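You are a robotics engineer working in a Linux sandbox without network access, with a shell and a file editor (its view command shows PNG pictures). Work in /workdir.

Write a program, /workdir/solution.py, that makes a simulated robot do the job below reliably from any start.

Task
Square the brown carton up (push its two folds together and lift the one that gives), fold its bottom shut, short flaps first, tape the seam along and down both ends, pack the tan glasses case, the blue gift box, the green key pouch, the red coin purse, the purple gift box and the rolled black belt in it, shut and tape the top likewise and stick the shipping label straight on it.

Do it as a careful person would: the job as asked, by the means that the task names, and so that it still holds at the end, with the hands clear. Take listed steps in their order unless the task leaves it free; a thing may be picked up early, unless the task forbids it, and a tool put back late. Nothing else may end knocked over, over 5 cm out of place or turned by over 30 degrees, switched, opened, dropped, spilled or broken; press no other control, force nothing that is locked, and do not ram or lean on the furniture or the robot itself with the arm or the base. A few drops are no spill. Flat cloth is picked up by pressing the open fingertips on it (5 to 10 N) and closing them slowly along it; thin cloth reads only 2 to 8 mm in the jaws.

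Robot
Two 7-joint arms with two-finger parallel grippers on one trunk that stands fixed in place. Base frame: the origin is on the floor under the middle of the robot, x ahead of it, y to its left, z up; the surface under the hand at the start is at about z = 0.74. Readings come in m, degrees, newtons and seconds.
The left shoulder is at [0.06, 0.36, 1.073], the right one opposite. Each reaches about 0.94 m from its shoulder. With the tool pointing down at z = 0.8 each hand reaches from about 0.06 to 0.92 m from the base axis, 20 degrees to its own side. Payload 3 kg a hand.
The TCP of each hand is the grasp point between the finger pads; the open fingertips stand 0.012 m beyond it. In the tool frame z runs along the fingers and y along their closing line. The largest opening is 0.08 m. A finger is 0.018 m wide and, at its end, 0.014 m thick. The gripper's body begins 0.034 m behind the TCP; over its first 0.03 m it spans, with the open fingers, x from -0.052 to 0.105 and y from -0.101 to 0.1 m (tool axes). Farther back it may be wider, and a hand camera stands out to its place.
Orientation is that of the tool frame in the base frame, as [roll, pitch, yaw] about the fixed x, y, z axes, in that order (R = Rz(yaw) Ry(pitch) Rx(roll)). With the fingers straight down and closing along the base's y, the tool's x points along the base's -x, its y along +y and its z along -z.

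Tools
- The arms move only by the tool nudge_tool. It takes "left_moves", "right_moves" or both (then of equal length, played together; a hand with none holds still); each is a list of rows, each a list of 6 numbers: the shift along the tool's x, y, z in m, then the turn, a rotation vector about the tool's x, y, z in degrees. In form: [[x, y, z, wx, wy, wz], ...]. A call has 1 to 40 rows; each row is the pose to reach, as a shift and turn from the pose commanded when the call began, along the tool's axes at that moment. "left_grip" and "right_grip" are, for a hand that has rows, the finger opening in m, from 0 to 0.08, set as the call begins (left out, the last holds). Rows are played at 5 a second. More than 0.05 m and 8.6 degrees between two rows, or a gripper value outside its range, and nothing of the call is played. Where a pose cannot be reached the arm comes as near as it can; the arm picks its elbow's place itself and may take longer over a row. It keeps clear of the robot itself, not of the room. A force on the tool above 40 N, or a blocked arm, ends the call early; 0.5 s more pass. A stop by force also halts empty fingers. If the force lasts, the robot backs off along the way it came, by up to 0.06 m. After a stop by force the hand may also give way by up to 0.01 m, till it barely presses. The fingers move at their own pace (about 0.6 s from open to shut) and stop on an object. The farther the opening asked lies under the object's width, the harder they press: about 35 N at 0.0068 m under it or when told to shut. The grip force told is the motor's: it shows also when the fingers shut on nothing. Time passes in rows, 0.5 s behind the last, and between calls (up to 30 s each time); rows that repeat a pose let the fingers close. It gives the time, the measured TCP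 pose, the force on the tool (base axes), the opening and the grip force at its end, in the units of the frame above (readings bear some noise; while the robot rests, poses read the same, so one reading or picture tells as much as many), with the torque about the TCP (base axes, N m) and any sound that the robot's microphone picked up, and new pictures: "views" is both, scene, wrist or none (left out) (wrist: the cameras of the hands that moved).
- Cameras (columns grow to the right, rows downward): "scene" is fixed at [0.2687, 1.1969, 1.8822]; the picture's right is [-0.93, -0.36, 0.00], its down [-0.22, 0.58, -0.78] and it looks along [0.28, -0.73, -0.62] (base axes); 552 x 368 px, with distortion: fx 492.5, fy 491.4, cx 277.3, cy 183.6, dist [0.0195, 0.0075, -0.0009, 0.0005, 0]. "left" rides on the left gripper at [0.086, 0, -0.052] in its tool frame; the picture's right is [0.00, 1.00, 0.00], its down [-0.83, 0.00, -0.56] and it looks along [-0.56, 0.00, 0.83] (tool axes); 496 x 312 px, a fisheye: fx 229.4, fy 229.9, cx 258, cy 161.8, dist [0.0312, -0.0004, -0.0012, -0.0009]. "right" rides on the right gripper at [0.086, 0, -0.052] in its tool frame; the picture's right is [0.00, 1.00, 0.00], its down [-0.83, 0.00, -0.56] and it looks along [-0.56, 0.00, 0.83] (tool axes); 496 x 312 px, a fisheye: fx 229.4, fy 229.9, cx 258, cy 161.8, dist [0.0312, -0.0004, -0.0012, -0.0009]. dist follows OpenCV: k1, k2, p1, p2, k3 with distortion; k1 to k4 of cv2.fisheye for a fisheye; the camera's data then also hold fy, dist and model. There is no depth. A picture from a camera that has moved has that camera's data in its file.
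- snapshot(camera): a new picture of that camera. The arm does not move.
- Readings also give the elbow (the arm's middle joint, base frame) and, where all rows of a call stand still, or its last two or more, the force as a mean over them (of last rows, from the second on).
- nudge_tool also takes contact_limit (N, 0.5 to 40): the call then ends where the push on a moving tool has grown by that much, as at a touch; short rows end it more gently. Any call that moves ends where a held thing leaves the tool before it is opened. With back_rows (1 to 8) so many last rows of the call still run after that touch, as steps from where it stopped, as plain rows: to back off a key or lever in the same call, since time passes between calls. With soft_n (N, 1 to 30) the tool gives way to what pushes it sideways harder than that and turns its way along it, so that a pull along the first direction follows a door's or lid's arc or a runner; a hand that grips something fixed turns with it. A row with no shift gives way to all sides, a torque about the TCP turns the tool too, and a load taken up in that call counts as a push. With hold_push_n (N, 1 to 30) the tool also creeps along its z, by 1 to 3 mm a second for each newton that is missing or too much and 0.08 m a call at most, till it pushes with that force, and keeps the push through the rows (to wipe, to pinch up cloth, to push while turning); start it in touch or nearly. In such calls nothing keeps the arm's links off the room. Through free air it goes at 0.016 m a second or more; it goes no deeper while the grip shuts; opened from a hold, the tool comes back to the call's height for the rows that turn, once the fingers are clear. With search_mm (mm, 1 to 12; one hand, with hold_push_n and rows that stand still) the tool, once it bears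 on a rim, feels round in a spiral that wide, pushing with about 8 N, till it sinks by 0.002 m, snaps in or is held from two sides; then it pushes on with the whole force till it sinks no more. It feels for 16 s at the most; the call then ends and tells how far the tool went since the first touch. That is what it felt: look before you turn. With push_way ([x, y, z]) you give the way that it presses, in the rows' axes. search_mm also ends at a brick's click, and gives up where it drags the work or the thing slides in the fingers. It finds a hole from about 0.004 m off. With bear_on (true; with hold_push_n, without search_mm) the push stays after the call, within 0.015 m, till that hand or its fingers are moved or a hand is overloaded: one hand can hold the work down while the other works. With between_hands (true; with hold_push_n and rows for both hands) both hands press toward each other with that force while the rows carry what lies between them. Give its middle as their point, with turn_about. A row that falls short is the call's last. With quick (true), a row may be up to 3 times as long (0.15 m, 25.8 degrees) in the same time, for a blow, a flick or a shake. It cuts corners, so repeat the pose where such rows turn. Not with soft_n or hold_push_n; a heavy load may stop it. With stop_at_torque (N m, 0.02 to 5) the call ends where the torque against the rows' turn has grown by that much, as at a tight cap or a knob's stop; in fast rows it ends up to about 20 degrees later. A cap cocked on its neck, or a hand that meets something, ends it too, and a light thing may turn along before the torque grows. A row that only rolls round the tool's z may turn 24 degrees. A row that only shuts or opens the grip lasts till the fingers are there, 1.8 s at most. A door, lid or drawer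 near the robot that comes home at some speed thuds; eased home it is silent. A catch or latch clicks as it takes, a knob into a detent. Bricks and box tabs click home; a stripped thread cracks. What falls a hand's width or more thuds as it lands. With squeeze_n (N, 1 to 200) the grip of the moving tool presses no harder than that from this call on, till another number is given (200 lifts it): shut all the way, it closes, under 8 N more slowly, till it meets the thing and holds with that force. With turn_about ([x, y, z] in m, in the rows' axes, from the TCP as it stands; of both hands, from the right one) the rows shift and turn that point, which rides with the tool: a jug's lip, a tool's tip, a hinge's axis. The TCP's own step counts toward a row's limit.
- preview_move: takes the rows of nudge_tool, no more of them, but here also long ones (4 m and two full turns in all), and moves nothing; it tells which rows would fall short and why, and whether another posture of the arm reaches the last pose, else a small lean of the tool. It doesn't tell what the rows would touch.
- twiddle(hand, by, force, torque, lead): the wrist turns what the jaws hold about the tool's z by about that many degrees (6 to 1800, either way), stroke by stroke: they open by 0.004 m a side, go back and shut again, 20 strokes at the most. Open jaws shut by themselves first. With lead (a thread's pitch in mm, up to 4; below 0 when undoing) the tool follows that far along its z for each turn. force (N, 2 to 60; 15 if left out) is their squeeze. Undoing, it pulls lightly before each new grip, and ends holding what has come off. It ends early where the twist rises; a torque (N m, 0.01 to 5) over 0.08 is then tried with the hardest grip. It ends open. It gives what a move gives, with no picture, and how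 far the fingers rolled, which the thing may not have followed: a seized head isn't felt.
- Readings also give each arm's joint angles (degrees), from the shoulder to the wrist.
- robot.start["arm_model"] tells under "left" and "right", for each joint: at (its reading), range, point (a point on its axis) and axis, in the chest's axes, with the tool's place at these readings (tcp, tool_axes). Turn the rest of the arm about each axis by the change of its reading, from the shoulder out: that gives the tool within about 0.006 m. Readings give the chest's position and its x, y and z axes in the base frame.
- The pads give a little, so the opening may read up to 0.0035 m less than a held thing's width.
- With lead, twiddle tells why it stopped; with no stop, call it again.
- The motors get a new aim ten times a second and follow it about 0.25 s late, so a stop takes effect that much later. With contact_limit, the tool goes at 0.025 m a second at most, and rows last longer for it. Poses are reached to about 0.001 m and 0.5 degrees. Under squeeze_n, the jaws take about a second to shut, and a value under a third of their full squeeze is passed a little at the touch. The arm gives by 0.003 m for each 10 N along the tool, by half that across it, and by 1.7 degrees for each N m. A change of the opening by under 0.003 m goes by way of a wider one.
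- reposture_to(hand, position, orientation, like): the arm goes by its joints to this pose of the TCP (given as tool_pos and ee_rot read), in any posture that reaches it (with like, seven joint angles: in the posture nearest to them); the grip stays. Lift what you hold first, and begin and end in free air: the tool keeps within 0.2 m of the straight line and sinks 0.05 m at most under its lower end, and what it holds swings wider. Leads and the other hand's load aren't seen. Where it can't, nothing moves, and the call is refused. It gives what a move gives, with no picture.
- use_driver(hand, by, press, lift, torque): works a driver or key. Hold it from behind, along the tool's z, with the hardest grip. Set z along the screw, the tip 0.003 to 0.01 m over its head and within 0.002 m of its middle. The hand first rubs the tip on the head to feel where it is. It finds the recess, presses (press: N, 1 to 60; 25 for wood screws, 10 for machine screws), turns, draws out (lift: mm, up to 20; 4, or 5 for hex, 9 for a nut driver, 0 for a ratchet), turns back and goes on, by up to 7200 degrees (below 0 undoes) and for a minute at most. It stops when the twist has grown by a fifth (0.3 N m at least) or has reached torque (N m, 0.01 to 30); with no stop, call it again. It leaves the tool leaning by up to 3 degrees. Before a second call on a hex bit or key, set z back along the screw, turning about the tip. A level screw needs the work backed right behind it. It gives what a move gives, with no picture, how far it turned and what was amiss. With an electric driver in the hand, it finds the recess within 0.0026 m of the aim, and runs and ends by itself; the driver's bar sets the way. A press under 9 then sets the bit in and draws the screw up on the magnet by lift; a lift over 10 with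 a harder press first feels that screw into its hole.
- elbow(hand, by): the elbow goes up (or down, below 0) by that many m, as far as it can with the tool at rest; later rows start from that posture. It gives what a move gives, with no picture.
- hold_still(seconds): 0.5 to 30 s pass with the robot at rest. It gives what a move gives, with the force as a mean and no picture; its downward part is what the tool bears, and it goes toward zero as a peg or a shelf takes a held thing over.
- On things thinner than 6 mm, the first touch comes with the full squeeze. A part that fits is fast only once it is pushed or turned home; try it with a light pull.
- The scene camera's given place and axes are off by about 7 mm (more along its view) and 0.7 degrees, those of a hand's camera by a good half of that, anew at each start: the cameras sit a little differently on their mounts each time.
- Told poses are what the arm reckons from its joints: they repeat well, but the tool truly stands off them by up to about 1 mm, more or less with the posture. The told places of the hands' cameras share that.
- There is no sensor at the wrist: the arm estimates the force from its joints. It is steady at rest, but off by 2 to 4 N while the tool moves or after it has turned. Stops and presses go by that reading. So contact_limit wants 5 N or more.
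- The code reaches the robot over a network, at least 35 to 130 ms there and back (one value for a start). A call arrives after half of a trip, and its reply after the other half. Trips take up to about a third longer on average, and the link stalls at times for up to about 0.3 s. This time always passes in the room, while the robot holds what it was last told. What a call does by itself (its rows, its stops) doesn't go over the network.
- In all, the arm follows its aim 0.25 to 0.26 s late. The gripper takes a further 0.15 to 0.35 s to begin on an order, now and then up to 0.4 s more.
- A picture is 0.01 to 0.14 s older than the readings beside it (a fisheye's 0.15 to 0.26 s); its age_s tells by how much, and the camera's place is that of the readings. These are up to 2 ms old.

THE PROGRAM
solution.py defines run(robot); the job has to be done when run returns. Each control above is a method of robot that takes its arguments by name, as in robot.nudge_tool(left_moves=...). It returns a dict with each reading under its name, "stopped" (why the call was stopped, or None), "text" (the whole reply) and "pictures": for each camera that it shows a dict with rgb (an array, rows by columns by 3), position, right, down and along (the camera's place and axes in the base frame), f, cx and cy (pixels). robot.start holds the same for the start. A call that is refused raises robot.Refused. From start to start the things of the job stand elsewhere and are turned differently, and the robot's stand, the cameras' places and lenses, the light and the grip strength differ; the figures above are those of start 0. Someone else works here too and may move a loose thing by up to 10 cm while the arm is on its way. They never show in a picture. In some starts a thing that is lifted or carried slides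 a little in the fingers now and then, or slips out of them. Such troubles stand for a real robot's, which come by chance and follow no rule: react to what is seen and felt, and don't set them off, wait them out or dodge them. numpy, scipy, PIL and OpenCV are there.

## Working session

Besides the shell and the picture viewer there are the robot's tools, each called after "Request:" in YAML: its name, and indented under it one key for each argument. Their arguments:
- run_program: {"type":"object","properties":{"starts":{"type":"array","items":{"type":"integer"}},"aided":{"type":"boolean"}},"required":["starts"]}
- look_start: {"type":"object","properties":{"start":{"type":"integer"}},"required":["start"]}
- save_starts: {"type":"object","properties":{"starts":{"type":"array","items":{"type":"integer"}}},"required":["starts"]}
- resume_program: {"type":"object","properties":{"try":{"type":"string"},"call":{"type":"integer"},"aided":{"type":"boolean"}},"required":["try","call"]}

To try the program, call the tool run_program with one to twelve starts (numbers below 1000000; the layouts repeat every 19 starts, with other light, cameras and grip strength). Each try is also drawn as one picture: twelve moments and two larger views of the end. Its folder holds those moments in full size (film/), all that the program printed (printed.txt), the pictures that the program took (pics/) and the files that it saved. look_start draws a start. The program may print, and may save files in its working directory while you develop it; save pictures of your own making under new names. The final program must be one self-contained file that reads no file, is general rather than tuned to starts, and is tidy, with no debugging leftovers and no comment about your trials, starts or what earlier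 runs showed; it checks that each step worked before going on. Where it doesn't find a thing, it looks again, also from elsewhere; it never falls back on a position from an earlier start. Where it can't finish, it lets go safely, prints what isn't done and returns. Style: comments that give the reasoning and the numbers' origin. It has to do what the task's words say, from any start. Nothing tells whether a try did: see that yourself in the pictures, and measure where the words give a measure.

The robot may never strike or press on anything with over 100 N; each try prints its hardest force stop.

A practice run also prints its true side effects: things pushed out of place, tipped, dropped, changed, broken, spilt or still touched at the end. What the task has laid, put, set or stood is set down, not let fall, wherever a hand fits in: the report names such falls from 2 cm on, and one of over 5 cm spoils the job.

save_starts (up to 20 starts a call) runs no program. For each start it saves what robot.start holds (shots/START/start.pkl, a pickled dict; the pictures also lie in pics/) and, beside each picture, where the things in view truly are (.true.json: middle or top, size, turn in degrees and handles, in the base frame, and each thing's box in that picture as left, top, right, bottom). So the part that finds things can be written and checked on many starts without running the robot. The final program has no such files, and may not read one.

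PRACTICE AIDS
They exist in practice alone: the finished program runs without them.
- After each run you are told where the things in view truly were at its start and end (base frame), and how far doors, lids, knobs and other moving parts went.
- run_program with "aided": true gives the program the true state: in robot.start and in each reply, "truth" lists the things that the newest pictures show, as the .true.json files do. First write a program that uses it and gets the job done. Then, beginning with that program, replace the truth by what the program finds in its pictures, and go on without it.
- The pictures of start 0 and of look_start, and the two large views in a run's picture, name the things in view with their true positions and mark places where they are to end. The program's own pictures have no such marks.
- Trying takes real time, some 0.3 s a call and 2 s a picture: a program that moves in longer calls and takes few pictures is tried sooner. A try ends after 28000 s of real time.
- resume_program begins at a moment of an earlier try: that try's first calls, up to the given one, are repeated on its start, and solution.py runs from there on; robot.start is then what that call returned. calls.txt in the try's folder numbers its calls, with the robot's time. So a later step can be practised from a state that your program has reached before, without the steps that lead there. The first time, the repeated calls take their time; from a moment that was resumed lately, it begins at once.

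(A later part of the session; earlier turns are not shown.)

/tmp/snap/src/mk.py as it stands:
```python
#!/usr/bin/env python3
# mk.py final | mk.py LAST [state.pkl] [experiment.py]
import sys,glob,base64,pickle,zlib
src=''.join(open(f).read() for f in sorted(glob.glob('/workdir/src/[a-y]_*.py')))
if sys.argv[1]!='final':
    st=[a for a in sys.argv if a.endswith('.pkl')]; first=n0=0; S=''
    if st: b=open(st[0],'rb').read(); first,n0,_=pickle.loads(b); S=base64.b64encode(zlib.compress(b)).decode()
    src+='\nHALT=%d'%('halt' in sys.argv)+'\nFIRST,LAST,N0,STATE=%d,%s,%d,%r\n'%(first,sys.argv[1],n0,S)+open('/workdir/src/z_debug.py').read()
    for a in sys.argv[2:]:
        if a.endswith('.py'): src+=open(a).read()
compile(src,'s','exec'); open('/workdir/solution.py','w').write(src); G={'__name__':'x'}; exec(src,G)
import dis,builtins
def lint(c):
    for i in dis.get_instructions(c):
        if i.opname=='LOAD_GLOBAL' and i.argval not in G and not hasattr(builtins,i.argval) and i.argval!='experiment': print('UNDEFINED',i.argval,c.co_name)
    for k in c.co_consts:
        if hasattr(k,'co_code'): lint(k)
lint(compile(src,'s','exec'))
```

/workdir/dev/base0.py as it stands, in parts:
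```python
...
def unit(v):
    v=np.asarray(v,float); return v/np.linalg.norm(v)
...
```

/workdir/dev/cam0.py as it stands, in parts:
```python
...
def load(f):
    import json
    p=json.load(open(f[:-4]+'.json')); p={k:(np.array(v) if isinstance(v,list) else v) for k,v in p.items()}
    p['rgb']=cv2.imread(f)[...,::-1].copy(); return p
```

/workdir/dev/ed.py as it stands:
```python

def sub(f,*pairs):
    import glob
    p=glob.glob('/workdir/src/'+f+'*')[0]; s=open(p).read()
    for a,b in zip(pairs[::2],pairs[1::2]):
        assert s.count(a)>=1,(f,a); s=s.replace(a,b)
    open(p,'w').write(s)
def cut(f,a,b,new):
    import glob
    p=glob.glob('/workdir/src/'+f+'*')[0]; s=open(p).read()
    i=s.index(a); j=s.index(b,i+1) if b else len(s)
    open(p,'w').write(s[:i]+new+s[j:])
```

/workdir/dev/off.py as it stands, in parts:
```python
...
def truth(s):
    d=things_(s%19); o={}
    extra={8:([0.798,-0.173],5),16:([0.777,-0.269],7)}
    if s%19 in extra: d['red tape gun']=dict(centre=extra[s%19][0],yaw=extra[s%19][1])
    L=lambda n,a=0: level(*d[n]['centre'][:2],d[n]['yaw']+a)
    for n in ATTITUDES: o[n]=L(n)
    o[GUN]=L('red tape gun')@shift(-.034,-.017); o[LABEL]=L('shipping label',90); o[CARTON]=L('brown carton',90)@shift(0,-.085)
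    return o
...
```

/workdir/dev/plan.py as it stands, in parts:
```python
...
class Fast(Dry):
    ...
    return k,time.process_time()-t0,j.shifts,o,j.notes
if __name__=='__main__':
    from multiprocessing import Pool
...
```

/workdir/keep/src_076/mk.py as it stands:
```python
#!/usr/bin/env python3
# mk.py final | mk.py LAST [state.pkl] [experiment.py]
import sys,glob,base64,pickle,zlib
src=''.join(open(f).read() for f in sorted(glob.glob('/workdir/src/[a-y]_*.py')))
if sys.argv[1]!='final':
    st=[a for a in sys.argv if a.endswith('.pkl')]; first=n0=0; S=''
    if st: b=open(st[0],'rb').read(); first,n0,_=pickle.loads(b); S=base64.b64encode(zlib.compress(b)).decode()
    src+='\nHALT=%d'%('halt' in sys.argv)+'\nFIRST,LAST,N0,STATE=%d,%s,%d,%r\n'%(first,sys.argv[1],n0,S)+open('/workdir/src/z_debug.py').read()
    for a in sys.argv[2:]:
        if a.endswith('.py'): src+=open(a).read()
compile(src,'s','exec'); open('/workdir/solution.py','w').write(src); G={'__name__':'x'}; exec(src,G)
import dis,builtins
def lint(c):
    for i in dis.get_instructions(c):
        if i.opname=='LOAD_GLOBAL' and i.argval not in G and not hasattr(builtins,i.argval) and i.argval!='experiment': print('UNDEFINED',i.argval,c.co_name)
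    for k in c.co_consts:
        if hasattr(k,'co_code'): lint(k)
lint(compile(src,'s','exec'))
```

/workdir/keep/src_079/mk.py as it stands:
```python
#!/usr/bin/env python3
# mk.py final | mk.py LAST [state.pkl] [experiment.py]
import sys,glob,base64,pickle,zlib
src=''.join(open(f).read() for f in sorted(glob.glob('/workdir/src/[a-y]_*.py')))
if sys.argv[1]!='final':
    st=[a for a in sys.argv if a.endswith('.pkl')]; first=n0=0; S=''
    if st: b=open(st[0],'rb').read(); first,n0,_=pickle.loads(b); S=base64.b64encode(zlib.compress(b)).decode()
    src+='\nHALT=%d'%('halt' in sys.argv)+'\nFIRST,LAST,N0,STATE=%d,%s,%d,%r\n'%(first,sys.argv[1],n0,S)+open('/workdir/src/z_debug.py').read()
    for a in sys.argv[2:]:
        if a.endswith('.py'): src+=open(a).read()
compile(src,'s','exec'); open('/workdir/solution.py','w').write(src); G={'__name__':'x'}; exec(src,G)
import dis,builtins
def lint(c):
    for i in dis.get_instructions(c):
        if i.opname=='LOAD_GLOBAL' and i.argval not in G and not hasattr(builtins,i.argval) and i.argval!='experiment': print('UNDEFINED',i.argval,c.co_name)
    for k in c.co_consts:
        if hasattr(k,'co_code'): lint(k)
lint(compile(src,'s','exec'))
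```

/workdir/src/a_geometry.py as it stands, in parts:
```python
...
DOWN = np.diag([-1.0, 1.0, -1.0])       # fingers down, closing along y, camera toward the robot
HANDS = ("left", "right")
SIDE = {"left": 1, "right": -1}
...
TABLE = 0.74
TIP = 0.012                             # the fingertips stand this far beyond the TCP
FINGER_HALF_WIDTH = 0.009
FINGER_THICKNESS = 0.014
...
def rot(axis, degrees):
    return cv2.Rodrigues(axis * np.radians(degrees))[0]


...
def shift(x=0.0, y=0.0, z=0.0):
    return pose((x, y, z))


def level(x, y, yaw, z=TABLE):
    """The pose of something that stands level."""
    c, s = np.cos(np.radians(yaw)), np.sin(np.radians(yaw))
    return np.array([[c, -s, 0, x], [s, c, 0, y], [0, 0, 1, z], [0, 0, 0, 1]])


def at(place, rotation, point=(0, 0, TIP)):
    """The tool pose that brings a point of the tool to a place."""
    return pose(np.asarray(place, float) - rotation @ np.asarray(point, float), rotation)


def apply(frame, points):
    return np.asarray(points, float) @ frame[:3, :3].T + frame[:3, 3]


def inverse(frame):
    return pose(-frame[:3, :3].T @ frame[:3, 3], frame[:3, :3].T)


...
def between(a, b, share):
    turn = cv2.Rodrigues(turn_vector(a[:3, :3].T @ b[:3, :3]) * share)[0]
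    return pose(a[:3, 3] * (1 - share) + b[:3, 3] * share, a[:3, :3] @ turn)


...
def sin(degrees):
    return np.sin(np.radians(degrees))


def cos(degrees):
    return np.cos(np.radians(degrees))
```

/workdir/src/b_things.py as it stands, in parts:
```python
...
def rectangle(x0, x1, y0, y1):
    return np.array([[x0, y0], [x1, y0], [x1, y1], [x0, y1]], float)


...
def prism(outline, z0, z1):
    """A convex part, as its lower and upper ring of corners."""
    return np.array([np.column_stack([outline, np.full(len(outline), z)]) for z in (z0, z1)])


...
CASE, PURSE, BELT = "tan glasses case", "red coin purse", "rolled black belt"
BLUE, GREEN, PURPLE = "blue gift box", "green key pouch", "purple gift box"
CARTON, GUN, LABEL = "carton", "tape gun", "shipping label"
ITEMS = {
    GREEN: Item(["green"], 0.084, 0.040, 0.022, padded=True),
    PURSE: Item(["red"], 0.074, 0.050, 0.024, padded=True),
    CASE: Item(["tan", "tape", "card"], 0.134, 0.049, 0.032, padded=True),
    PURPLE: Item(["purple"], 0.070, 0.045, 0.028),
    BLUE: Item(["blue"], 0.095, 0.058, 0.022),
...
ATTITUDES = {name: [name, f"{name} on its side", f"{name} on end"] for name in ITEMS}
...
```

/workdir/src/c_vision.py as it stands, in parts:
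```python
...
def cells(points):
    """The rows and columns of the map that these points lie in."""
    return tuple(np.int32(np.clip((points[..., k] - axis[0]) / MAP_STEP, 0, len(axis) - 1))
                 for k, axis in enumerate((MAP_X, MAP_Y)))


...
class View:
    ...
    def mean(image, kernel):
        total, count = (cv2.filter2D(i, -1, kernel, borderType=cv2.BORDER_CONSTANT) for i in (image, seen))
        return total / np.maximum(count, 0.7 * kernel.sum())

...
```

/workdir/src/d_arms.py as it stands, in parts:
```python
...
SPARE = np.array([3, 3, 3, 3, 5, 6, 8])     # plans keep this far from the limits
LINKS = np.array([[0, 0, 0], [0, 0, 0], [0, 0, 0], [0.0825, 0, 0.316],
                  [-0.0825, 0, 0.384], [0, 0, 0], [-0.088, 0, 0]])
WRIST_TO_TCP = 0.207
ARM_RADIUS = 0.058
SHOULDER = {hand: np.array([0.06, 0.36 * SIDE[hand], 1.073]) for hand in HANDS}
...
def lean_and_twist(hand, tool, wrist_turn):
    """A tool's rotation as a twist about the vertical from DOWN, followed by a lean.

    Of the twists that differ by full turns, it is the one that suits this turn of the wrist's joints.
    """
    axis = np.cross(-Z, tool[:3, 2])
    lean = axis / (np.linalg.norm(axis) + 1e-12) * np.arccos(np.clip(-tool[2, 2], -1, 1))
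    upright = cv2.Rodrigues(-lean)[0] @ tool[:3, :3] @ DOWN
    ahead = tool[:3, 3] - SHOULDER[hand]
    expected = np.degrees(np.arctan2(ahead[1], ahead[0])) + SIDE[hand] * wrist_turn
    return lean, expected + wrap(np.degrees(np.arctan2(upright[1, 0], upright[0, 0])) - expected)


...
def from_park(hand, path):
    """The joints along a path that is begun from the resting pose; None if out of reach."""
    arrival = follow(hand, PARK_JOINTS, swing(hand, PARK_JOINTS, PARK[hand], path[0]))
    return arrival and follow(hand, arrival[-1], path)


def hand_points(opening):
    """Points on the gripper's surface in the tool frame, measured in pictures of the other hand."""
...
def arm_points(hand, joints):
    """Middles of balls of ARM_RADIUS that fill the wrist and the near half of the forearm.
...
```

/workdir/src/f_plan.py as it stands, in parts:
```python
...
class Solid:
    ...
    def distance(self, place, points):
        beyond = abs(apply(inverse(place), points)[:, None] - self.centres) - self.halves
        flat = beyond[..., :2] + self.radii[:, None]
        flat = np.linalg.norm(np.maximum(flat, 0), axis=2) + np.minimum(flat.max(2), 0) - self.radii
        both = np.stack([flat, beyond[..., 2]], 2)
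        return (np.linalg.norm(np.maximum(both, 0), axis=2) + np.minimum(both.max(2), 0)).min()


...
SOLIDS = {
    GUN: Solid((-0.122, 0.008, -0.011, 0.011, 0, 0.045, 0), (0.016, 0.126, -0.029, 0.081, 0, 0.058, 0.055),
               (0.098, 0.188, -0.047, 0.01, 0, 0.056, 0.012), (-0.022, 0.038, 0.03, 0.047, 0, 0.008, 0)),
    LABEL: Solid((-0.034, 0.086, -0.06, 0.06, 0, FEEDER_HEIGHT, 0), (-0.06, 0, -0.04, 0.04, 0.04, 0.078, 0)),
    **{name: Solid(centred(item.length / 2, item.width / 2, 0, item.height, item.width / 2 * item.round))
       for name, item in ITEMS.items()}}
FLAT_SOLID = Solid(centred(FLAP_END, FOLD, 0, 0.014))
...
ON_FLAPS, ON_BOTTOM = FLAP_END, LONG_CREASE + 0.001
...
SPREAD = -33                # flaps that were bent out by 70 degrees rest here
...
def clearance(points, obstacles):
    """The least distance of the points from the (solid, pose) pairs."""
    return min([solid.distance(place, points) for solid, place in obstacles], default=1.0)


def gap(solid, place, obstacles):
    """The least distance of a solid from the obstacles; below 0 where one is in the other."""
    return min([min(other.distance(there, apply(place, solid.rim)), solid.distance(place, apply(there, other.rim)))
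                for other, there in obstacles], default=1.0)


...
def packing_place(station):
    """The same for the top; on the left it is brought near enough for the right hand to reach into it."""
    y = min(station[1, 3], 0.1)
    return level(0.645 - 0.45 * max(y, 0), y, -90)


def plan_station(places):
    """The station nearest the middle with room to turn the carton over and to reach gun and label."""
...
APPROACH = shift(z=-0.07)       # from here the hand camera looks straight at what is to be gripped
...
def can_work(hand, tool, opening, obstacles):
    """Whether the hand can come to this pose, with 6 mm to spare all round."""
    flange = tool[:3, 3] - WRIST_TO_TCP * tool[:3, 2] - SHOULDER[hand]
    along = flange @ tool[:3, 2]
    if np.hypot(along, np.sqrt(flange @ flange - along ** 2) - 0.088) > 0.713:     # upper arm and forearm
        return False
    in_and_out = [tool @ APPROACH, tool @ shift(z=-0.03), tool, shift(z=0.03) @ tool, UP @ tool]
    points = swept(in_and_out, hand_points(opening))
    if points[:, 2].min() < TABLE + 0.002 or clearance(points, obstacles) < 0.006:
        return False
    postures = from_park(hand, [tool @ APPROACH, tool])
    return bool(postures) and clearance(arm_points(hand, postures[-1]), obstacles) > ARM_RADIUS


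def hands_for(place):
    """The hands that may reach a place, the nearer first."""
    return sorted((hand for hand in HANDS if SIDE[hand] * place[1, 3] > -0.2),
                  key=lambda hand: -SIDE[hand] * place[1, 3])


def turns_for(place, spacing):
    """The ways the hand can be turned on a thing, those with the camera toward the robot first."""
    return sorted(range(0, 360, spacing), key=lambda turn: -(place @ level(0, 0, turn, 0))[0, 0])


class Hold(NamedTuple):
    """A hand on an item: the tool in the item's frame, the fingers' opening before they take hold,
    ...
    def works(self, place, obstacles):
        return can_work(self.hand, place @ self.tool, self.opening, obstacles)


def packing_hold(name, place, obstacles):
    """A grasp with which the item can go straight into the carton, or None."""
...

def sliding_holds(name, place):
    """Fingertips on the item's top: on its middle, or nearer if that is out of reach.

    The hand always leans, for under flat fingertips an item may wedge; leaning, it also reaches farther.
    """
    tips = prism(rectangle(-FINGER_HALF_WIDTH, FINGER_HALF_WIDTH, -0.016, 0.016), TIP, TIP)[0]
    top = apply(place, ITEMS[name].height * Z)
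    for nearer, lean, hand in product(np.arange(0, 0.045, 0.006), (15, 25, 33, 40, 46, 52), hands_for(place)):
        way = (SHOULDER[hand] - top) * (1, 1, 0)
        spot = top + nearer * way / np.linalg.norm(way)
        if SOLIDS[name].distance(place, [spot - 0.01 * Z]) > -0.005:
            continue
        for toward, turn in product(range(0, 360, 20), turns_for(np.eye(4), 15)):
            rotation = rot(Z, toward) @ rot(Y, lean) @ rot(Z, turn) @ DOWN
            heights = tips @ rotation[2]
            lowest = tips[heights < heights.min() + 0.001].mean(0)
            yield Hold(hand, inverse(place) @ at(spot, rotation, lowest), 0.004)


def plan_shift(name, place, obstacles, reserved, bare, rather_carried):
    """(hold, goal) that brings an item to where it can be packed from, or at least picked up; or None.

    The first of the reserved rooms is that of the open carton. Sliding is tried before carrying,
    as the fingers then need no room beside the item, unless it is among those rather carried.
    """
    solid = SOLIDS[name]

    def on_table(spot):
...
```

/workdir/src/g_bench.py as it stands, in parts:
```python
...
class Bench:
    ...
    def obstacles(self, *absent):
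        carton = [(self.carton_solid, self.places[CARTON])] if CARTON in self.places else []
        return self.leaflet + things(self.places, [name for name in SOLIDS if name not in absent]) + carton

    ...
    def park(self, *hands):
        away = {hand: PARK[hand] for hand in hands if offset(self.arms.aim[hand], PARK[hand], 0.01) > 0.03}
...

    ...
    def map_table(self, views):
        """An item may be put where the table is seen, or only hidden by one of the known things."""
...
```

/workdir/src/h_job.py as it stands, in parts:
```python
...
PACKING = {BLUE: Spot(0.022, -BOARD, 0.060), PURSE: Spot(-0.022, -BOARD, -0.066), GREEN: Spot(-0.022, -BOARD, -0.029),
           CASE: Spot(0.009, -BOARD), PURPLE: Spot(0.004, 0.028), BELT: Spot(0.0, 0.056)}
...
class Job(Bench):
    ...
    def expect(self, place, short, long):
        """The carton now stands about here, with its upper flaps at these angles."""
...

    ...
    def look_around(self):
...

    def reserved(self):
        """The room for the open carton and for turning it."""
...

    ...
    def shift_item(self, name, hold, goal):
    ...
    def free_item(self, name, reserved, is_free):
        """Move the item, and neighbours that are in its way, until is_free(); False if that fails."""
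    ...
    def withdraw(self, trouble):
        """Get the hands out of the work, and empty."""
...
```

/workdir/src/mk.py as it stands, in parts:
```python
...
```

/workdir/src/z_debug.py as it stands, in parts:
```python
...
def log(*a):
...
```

```bash
cd /workdir && cat > dev/far.py <<'E'
# planner on items moved far out (cases from /tmp/cases.pkl): far.py COUNT
exec(open('/workdir/dev/plan.py').read().split("def sim")[0])
import pickle
cases=pickle.load(open('/tmp/cases.pkl','rb')); cases=[c for c in cases if c[3]>.9]
np.random.default_rng(1).shuffle(cases)
def sim(i):
    global print
    print=lambda *a: None
    k,n,T,r=cases[i]; P=truth(k); j=Fast(P); j.k=k; j.places.update(P); j.map_table(None); j.station=plan_station(P); j.i=12
    j.middle=ON_BOTTOM; j.expect(packing_place(j.station),SPREAD,SPREAD)
    early=abs(P[n][1,3]-j.station[1,3])<.3
    if early: j.places[CARTON]=P[CARTON]; j.carton_solid=FLAT_SOLID
    else:
        for m in list(PACKING)[:list(PACKING).index(n)]: del j.places[m]
    j.places[n]=T; t0=time.process_time()
    if early: ok=j.free_item(n,j.reserved(),lambda:packing_hold(n,j.places[n],j.obstacles(n)[:-1]+j.reserved()[:1]))
    else: ok=j.free_item(n,j.obstacles()[-1:],lambda:packing_hold(n,j.places[n],j.obstacles(n)))
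    return r,i,k,n.split()[0],np.round(T[:2,3],3).tolist(),bool(j.bare[cells(apply(T,SOLIDS[n].rim))].all()),early,bool(ok),j.shifts,round(time.process_time()-t0)
if __name__=='__main__':
    from multiprocessing import Pool
    R=sorted(Pool(2).map(sim,eval(sys.argv[1]),1))
    for r in R: print('%.3f'%r[0],*r[1:5],'bare' if r[5] else '-','early' if r[6] else '', 'ok' if r[7] else 'FAIL',*r[8:])
    print(sum(r[7] for r in R),len(R))
E
time OMP_NUM_THREADS=1 timeout 570 python3 dev/far.py "range(50)"
```

```text
0.901 35 12 purple [0.959, -0.416] bare  ok 1 13
0.901 31 5 purple [0.96, -0.307] bare  ok 1 7
0.902 34 15 purple [0.947, -0.529] bare  ok 1 3
0.904 41 4 rolled [0.889, 0.72] bare  ok 1 4
0.905 26 8 red [0.959, 0.258] - early ok 2 15
0.905 30 7 tan [0.877, 0.748] -  FAIL 0 22
0.905 46 8 red [0.945, 0.172] bare early ok 2 18
0.905 32 3 purple [0.958, -0.473] bare  ok 1 6
0.908 29 8 blue [0.964, -0.286] -  FAIL 0 27
0.909 39 18 purple [0.947, -0.557] -  ok 2 14
0.910 2 7 tan [0.913, 0.679] bare  FAIL 0 5
0.910 9 0 blue [0.934, -0.616] bare  ok 1 9
0.911 22 8 tan [0.955, 0.527] -  FAIL 0 13
0.911 37 8 tan [0.939, 0.596] -  FAIL 0 30
0.912 0 2 purple [0.958, -0.516] -  ok 1 7
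0.914 4 17 red [0.971, 0.285] bare early FAIL 0 7
0.914 27 9 purple [0.974, -0.35] bare  FAIL 0 2
0.915 49 12 red [0.961, 0.201] - early FAIL 0 4
0.915 47 10 red [0.956, 0.174] bare early FAIL 0 8
0.916 11 0 red [0.941, -0.11] bare early FAIL 0 20
0.917 18 4 purple [0.974, -0.292] -  FAIL 0 3
0.917 6 4 rolled [0.939, 0.622] bare  FAIL 0 1
0.917 15 9 purple [0.972, -0.263] -  FAIL 0 3
0.917 25 8 tan [0.945, 0.603] -  FAIL 0 27
0.918 42 10 purple [0.977, -0.396] -  FAIL 0 3
0.919 40 1 purple [0.971, -0.474] -  FAIL 0 3
0.919 28 9 purple [0.978, -0.306] -  FAIL 0 2
0.921 12 7 purple [0.975, -0.25] bare  FAIL 0 3
0.922 1 5 purple [0.982, -0.347] -  FAIL 0 5
0.923 23 8 red [0.971, 0.21] - early FAIL 0 5
0.923 17 3 purple [0.959, -0.571] bare  FAIL 0 2
0.924 48 4 rolled [0.888, 0.77] -  FAIL 0 1
0.925 21 1 purple [0.967, -0.539] bare  FAIL 0 3
0.926 36 0 red [0.946, -0.091] bare early FAIL 0 19
0.926 20 9 red [0.97, 0.188] bare early FAIL 0 10
0.928 16 5 purple [0.984, -0.274] -  FAIL 0 3
0.931 44 7 tan [0.92, 0.714] -  FAIL 0 4
0.931 38 3 purple [0.976, -0.528] -  FAIL 0 3
0.933 19 7 purple [0.986, -0.246] -  FAIL 0 3
0.934 3 1 purple [0.983, -0.501] -  FAIL 0 3
0.934 5 15 purple [0.987, -0.474] -  FAIL 0 2
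0.934 14 7 purple [0.982, -0.21] -  FAIL 0 3
0.934 33 6 green [0.979, -0.527] -  FAIL 0 4
0.937 7 6 green [0.983, -0.521] -  FAIL 0 4
0.941 13 3 purple [0.982, -0.551] -  FAIL 0 3
0.942 10 4 rolled [0.932, 0.715] bare  FAIL 0 1
0.949 8 0 red [0.944, -0.015] bare early FAIL 0 8
0.951 24 0 red [0.981, -0.125] bare early FAIL 0 9
0.951 43 0 red [0.951, -0.025] bare early FAIL 0 9
0.956 45 4 rolled [0.948, 0.714] bare  FAIL 0 1
10 50
real	4m31.991s
user	6m29.613s
sys	0m0.378s
```

```bash
cd /workdir && python3 - <<'E'
exec(open('dev/ed.py').read())
sub('d_','''LINKS = np.array([[0, 0, 0], [0, 0, 0], [0, 0, 0], [0.0825, 0, 0.316],
                  [-0.0825, 0, 0.384], [0, 0, 0], [-0.088, 0, 0]])
WRIST_TO_TCP = 0.207
''','''WRIST_OFFSET, WRIST_TO_TCP = 0.088, 0.207
LINKS = np.array([[0, 0, 0], [0, 0, 0], [0, 0, 0], [0.0825, 0, 0.316],
                  [-0.0825, 0, 0.384], [0, 0, 0], [-WRIST_OFFSET, 0, 0]])
''')
sub('f_','''along ** 2) - 0.088) > 0.713:     # upper''','''along ** 2) - WRIST_OFFSET) > 0.713:       # upper''',
'''    return bool(postures) and clearance(arm_points(hand, postures[-1]), obstacles) > ARM_RADIUS
''','''    if not postures:
        return False
    arm = arm_points(hand, postures[-1])
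    return min(clearance(arm, obstacles), arm[:, 2].min() - TABLE) > ARM_RADIUS
''')
cut('f_','def sliding_holds','def plan_shift','''def spots_on(name, place):
    """(hand, point on the item's top): its middle, and then points ever nearer to that hand's shoulder."""
    top = apply(place, ITEMS[name].height * Z)
    for nearer, hand in product(np.arange(0, 0.045, 0.006), hands_for(place)):
        spot = top + nearer * unit((SHOULDER[hand] - top) * (1, 1, 0))
        if SOLIDS[name].distance(place, [spot - 0.01 * Z]) < -0.0035:
            yield hand, spot


def sliding_holds(name, place):
    """Fingertips on the item's top.

    The hand always leans, for under flat fingertips an item may wedge; leaning, it also reaches farther.
    Another 25 mm are gained with just one wide open finger, its tip in line with shoulder and wrist.
    """
    def touching(spot, rotation, y0, y1):
        tips = prism(rectangle(-FINGER_HALF_WIDTH, FINGER_HALF_WIDTH, y0, y1), TIP, TIP)[0]
        heights = tips @ rotation[2]
        return inverse(place) @ at(spot, rotation, tips[heights < heights.min() + 0.001].mean(0))

    for (hand, spot), lean in product(spots_on(name, place), (15, 25, 33, 40, 46, 52)):
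        for toward, turn in product(range(0, 360, 20), turns_for(np.eye(4), 15)):
            yield Hold(hand, touching(spot, rot(Z, toward) @ rot(Y, lean) @ rot(Z, turn) @ DOWN, -0.016, 0.016), 0.004)
    for (hand, spot), side in product(spots_on(name, place), (1, -1)):
        line, inner, outer = unit(spot - SHOULDER[hand]), side * 0.04, side * (0.04 + FINGER_THICKNESS)
        from_wrist = unit(np.array([0, outer + side * WRIST_OFFSET, WRIST_TO_TCP + TIP]))
        in_line = Rotation.align_vectors([line, Z], [from_wrist, X], [1e3, 1])[0].as_matrix()      # the camera on top
        for roll in range(-30, 31, 5):
            yield Hold(hand, touching(spot, rot(line, side * roll) @ in_line, inner, outer), 0.08)


''')
sub('a_','''def inverse(frame):''','''def unit(vector):
    return vector / (np.linalg.norm(vector) + 1e-12)


def inverse(frame):''')
sub('d_','''    axis = np.cross(-Z, tool[:3, 2])
    lean = axis / (np.linalg.norm(axis) + 1e-12) * np.arccos(np.clip(-tool[2, 2], -1, 1))''','''    lean = unit(np.cross(-Z, tool[:3, 2])) * np.arccos(np.clip(-tool[2, 2], -1, 1))''')
E
cat > /tmp/t.py <<'E'
exec(open('/workdir/dev/off.py').read())
for n,hand,ang in ((PURPLE,'right',-5),(BELT,'left',22),(PURSE,'left',-10)):
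  for r in (.925,.94):
    place=level(.06+r*cos(ang),.36*SIDE[hand]+r*sin(ang),20)
    H=[h for h in sliding_holds(n,place) if h.opening>.05 and h.hand==hand]
    print(n,r,len(H))
    first=None
    for i,h in enumerate(H):
        tool=place@h.tool
        flange = tool[:3, 3] - WRIST_TO_TCP * tool[:3, 2] - SHOULDER[hand]; along = flange @ tool[:3, 2]
        d=np.hypot(along, np.sqrt(flange @ flange - along ** 2) - WRIST_OFFSET)
        if d>.713: continue
        if first is None: first=i//26
        if i//26>first+(r<.93) or i//26<first+(r<.93): continue
        q=from_park(hand,[tool@APPROACH,tool])
        print('  ',i//26,i%26,'d%.4f lean %.0f low %.0f'%(d,np.degrees(np.arccos(-tool[2,2])),1000*(apply(tool,hand_points(.08))[:,2].min()-TABLE)),q and (np.round(q[-1]).astype(int).tolist(),round(1000*(arm_points(hand,q[-1])[:,2].min()-TABLE-ARM_RADIUS))),h.works(place,[]))
E
OMP_NUM_THREADS=1 python3 /tmp/t.py
```

```text
purple gift box 0.925 156
   2 0 d0.7093 lean 58 low 7 ([-8, 83, 10, 39, 71, 25, 66], 83) True
   2 1 d0.7093 lean 61 low 7 ([-9, 84, 11, 39, 76, 26, 65], 77) True
   2 2 d0.7093 lean 64 low 7 None False
   2 3 d0.7055 lean 66 low 8 None False
   2 4 d0.7055 lean 69 low 8 None False
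   2 5 d0.7016 lean 72 low 7 None False
   2 6 d0.7016 lean 75 low 6 None False
   2 7 d0.7016 lean 77 low 6 None False
   2 8 d0.7016 lean 80 low 6 None False
   2 9 d0.7016 lean 82 low 6 None False
   2 10 d0.7016 lean 85 low 2 None False
   2 11 d0.7016 lean 87 low -3 None False
   2 12 d0.7016 lean 90 low -7 None False
   2 13 d0.7093 lean 58 low 7 ([0, 84, -14, 40, -67, 24, -66], 31) True
   2 14 d0.7093 lean 61 low 7 ([0, 84, -15, 39, -72, 25, -66], 31) True
   2 15 d0.7093 lean 64 low 7 ([1, 84, -15, 39, -76, 26, -65], 32) True
   2 16 d0.7055 lean 66 low 8 ([2, 82, -17, 42, -83, 27, -62], 38) True
   2 17 d0.7055 lean 69 low 8 ([2, 82, -17, 42, -87, 28, -62], 39) True
   2 18 d0.7016 lean 72 low 7 ([3, 81, -18, 45, -93, 29, -59], 45) True
   2 19 d0.7016 lean 75 low 6 ([4, 81, -19, 45, -97, 31, -59], 46) True
   2 20 d0.7016 lean 77 low 6 ([4, 81, -19, 45, -101, 32, -60], 40) True
   2 21 d0.7016 lean 80 low 6 ([5, 81, -19, 45, -105, 34, -60], 34) True
   2 22 d0.7016 lean 82 low 6 ([5, 81, -20, 46, -108, 35, -61], 28) True
   2 23 d0.7016 lean 85 low 2 ([6, 81, -21, 46, -112, 37, -61], 22) False
   2 24 d0.7016 lean 87 low -3 ([7, 81, -21, 46, -115, 38, -62], 16) False
   2 25 d0.7016 lean 90 low -7 ([7, 82, -22, 47, -119, 39, -63], 10) False
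purple gift box 0.94 156
   3 5 d0.7102 lean 72 low 7 None False
   3 6 d0.7102 lean 75 low 6 None False
   3 7 d0.7102 lean 77 low 6 None False
   3 8 d0.7102 lean 80 low 6 None False
   3 9 d0.7102 lean 83 low 6 None False
   3 10 d0.7102 lean 85 low 2 None False
   3 11 d0.7102 lean 87 low -3 None False
   3 12 d0.7102 lean 90 low -7 None False
   3 18 d0.7102 lean 72 low 7 ([1, 85, -17, 38, -89, 29, -65], 34) True
   3 19 d0.7102 lean 75 low 6 ([2, 85, -17, 38, -94, 31, -65], 36) True
   3 20 d0.7102 lean 77 low 6 ([2, 85, -18, 38, -98, 32, -65], 37) True
   3 21 d0.7102 lean 80 low 6 ([3, 85, -18, 38, -102, 33, -65], 33) True
   3 22 d0.7102 lean 83 low 6 ([3, 85, -19, 38, -105, 34, -65], 27) True
   3 23 d0.7102 lean 85 low 2 ([4, 85, -20, 38, -109, 36, -66], 21) False
   3 24 d0.7102 lean 87 low -3 ([5, 86, -21, 39, -113, 37, -66], 15) False
   3 25 d0.7102 lean 90 low -7 ([5, 86, -21, 39, -116, 38, -67], 9) False
rolled black belt 0.925 130
   1 3 d0.7105 lean 67 low 10 ([-15, 85, -19, 38, -77, 26, -66], 32) True
   1 4 d0.7105 lean 69 low 10 ([-15, 85, -20, 37, -81, 27, -65], 33) True
   1 5 d0.7067 lean 72 low 9 ([-14, 83, -21, 41, -88, 28, -62], 41) True
   1 6 d0.7067 lean 75 low 8 ([-13, 83, -21, 41, -92, 29, -62], 42) True
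   1 7 d0.7067 lean 77 low 8 ([-13, 83, -22, 41, -96, 31, -62], 41) True
   1 8 d0.7067 lean 80 low 8 ([-12, 84, -22, 41, -100, 32, -63], 35) True
   1 9 d0.7067 lean 83 low 8 ([-12, 84, -22, 41, -104, 34, -63], 29) True
   1 10 d0.7067 lean 85 low 4 ([-11, 84, -23, 42, -108, 35, -63], 23) True
   1 11 d0.7067 lean 87 low -1 ([-11, 84, -23, 42, -112, 37, -64], 17) False
   1 12 d0.7067 lean 90 low -5 ([-10, 84, -24, 42, -115, 38, -64], 11) False
   1 16 d0.7105 lean 67 low 10 None False
   1 17 d0.7105 lean 69 low 10 None False
   1 18 d0.7067 lean 72 low 9 None False
   1 19 d0.7067 lean 75 low 8 None False
   1 20 d0.7067 lean 77 low 8 None False
   1 21 d0.7067 lean 80 low 8 None False
   1 22 d0.7067 lean 83 low 8 None False
   1 23 d0.7067 lean 85 low 4 None False
   1 24 d0.7067 lean 87 low -1 None False
   1 25 d0.7067 lean 90 low -5 None False
rolled black belt 0.94 130
   3 5 d0.7095 lean 72 low 9 ([-14, 85, -20, 38, -86, 28, -64], 36) True
   3 6 d0.7095 lean 75 low 8 ([-14, 85, -21, 38, -91, 30, -64], 38) True
   3 7 d0.7095 lean 77 low 8 ([-13, 85, -21, 38, -95, 31, -64], 40) True
   3 8 d0.7095 lean 80 low 8 ([-13, 85, -22, 38, -99, 32, -65], 35) True
   3 9 d0.7095 lean 83 low 8 ([-12, 85, -22, 39, -103, 34, -65], 29) True
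   3 10 d0.7095 lean 85 low 4 ([-12, 85, -22, 39, -107, 35, -65], 23) True
   3 11 d0.7095 lean 88 low -1 ([-11, 85, -23, 39, -111, 36, -66], 17) False
   3 12 d0.7095 lean 90 low -5 ([-11, 86, -24, 39, -114, 37, -66], 11) False
   3 18 d0.7095 lean 72 low 9 None False
   3 19 d0.7095 lean 75 low 8 None False
   3 20 d0.7095 lean 77 low 8 None False
   3 21 d0.7095 lean 80 low 8 None False
   3 22 d0.7095 lean 83 low 8 None False
   3 23 d0.7095 lean 85 low 4 None False
   3 24 d0.7095 lean 88 low -1 None False
   3 25 d0.7095 lean 90 low -5 None False
red coin purse 0.925 182
   2 0 d0.7106 lean 58 low 3 ([13, 84, -11, 38, -70, 25, -67], 27) True
   2 1 d0.7106 lean 61 low 3 ([14, 85, -11, 38, -75, 26, -66], 28) True
   2 2 d0.7106 lean 64 low 4 ([14, 85, -12, 38, -79, 27, -66], 28) True
   2 3 d0.7067 lean 66 low 4 ([15, 83, -13, 41, -85, 28, -63], 33) True
   2 4 d0.7067 lean 69 low 4 ([16, 83, -13, 41, -90, 29, -63], 34) True
   2 5 d0.7029 lean 72 low 3 ([17, 81, -15, 44, -96, 30, -60], 41) True
   2 6 d0.7029 lean 74 low 3 ([17, 81, -15, 44, -100, 32, -60], 42) True
   2 7 d0.7029 lean 77 low 2 ([18, 81, -16, 44, -103, 33, -61], 37) True
   2 8 d0.7029 lean 80 low 2 ([18, 81, -16, 45, -107, 35, -61], 31) True
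   2 9 d0.7029 lean 82 low 2 ([19, 81, -17, 45, -110, 36, -62], 24) True
   2 10 d0.7029 lean 85 low -2 ([20, 82, -18, 45, -114, 37, -62], 18) False
   2 11 d0.7029 lean 87 low -7 ([20, 82, -19, 45, -117, 39, -63], 12) False
   2 12 d0.7029 lean 89 low -11 ([21, 82, -20, 46, -120, 40, -63], 7) False
   2 13 d0.7106 lean 58 low 3 ([6, 85, 13, 38, 67, 24, 67], 80) True
   2 14 d0.7106 lean 61 low 3 ([5, 85, 14, 38, 71, 25, 67], 74) True
   2 15 d0.7106 lean 64 low 4 None False
   2 16 d0.7067 lean 66 low 4 None False
   2 17 d0.7067 lean 69 low 4 None False
   2 18 d0.7029 lean 72 low 3 None False
   2 19 d0.7029 lean 74 low 3 None False
   2 20 d0.7029 lean 77 low 2 None False
   2 21 d0.7029 lean 80 low 2 None False
   2 22 d0.7029 lean 82 low 2 None False
   2 23 d0.7029 lean 85 low -2 None False
   2 24 d0.7029 lean 87 low -7 None False
   2 25 d0.7029 lean 89 low -11 None False
red coin purse 0.94 182
   3 5 d0.7114 lean 72 low 3 ([15, 86, -13, 36, -92, 30, -66], 29) True
   3 6 d0.7114 lean 75 low 2 ([15, 86, -14, 36, -96, 32, -66], 31) True
   3 7 d0.7114 lean 77 low 2 ([16, 86, -15, 36, -100, 33, -66], 32) True
   3 8 d0.7114 lean 80 low 2 ([17, 86, -15, 37, -104, 34, -66], 30) True
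   3 9 d0.7114 lean 82 low 2 ([17, 86, -16, 37, -107, 35, -67], 24) True
   3 10 d0.7114 lean 85 low -2 ([18, 86, -17, 37, -111, 36, -67], 18) False
   3 11 d0.7114 lean 87 low -7 ([18, 86, -18, 37, -114, 37, -67], 12) False
   3 12 d0.7114 lean 90 low -11 ([19, 86, -19, 38, -117, 38, -68], 6) False
   3 18 d0.7114 lean 72 low 3 None False
   3 19 d0.7114 lean 75 low 2 None False
   3 20 d0.7114 lean 77 low 2 None False
   3 21 d0.7114 lean 80 low 2 None False
   3 22 d0.7114 lean 82 low 2 None False
   3 23 d0.7114 lean 85 low -2 None False
   3 24 d0.7114 lean 87 low -7 None False
   3 25 d0.7114 lean 90 low -11 None False
```

```bash
cd /workdir && cat > dev/x3.py <<'E'

def experiment(job):
    job.look_around(); rng=np.random.default_rng(int(job.places[GUN][0,3]*1e6))
    rr=lambda T:min(np.hypot(*(T[:3,3]-SHOULDER[h])[:2]) for h in HANDS)
    for n in ATTITUDES:
        P=job.places[n]
        if rr(P)<.82: continue
        plan=None
        for _ in range(3000):
            a,d=rng.uniform(0,360),rng.uniform(.03,.14); T=shift(d*cos(a),d*sin(a))@P; ob=job.obstacles(n)
            if .928<rr(T)<.94 and job.bare[cells(apply(T,SOLIDS[n].rim))].all() and all(gap(SOLIDS[n],between(P,T,s),ob)>.006 for s in (.25,.5,.75,1)):
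                plan=next((h for h in sliding_holds(n,T) if h.opening>.05 and all(h.works(between(P,T,s),ob) for s in (1,.5,0))),None)
                if plan or rng.random()<.15: break
        if not plan: log('NOFAR',n); continue
        try:
            log('OUT',n,'%.3f'%rr(T)); job.shift_item(n,plan,T); log('AT %.3f'%rr(job.places[n]))
            ok=job.free_item(n,job.reserved(),lambda:packing_hold(n,job.places[n],job.obstacles(n)[:-1]+job.reserved()[:1]))
            log('BACK',bool(ok),'%.3f'%rr(job.places[n]))
        except Trouble as e:
            log('TROUBLE',e); job.withdraw(e)
    job.park(*HANDS)
E
src/mk.py 25 dev/x3.py; time OMP_NUM_THREADS=1 timeout 570 python3 dev/far.py "[2,4,27,47,11,6,12,17,21,36,20,10,8,24,43,45,30,29,22,18,15,42]"
```

```text
0.905 30 7 tan [0.877, 0.748] -  FAIL 0 22
0.908 29 8 blue [0.964, -0.286] -  FAIL 0 31
0.910 2 7 tan [0.913, 0.679] bare  FAIL 0 6
0.911 22 8 tan [0.955, 0.527] -  FAIL 0 15
0.914 4 17 red [0.971, 0.285] bare early FAIL 0 8
0.914 27 9 purple [0.974, -0.35] bare  ok 1 2
0.915 47 10 red [0.956, 0.174] bare early FAIL 0 19
0.916 11 0 red [0.941, -0.11] bare early FAIL 0 31
0.917 18 4 purple [0.974, -0.292] -  ok 1 5
0.917 6 4 rolled [0.939, 0.622] bare  FAIL 0 2
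0.917 15 9 purple [0.972, -0.263] -  FAIL 0 4
0.918 42 10 purple [0.977, -0.396] -  ok 1 3
0.921 12 7 purple [0.975, -0.25] bare  ok 1 3
0.923 17 3 purple [0.959, -0.571] bare  ok 1 3
0.925 21 1 purple [0.967, -0.539] bare  ok 1 4
0.926 36 0 red [0.946, -0.091] bare early ok 2 16
0.926 20 9 red [0.97, 0.188] bare early FAIL 0 40
0.942 10 4 rolled [0.932, 0.715] bare  FAIL 0 2
0.949 8 0 red [0.944, -0.015] bare early FAIL 0 11
0.951 24 0 red [0.981, -0.125] bare early FAIL 0 23
0.951 43 0 red [0.951, -0.025] bare early FAIL 0 12
0.956 45 4 rolled [0.948, 0.714] bare  FAIL 0 2
7 22
real	2m59.172s
user	4m27.420s
sys	0m0.181s
```

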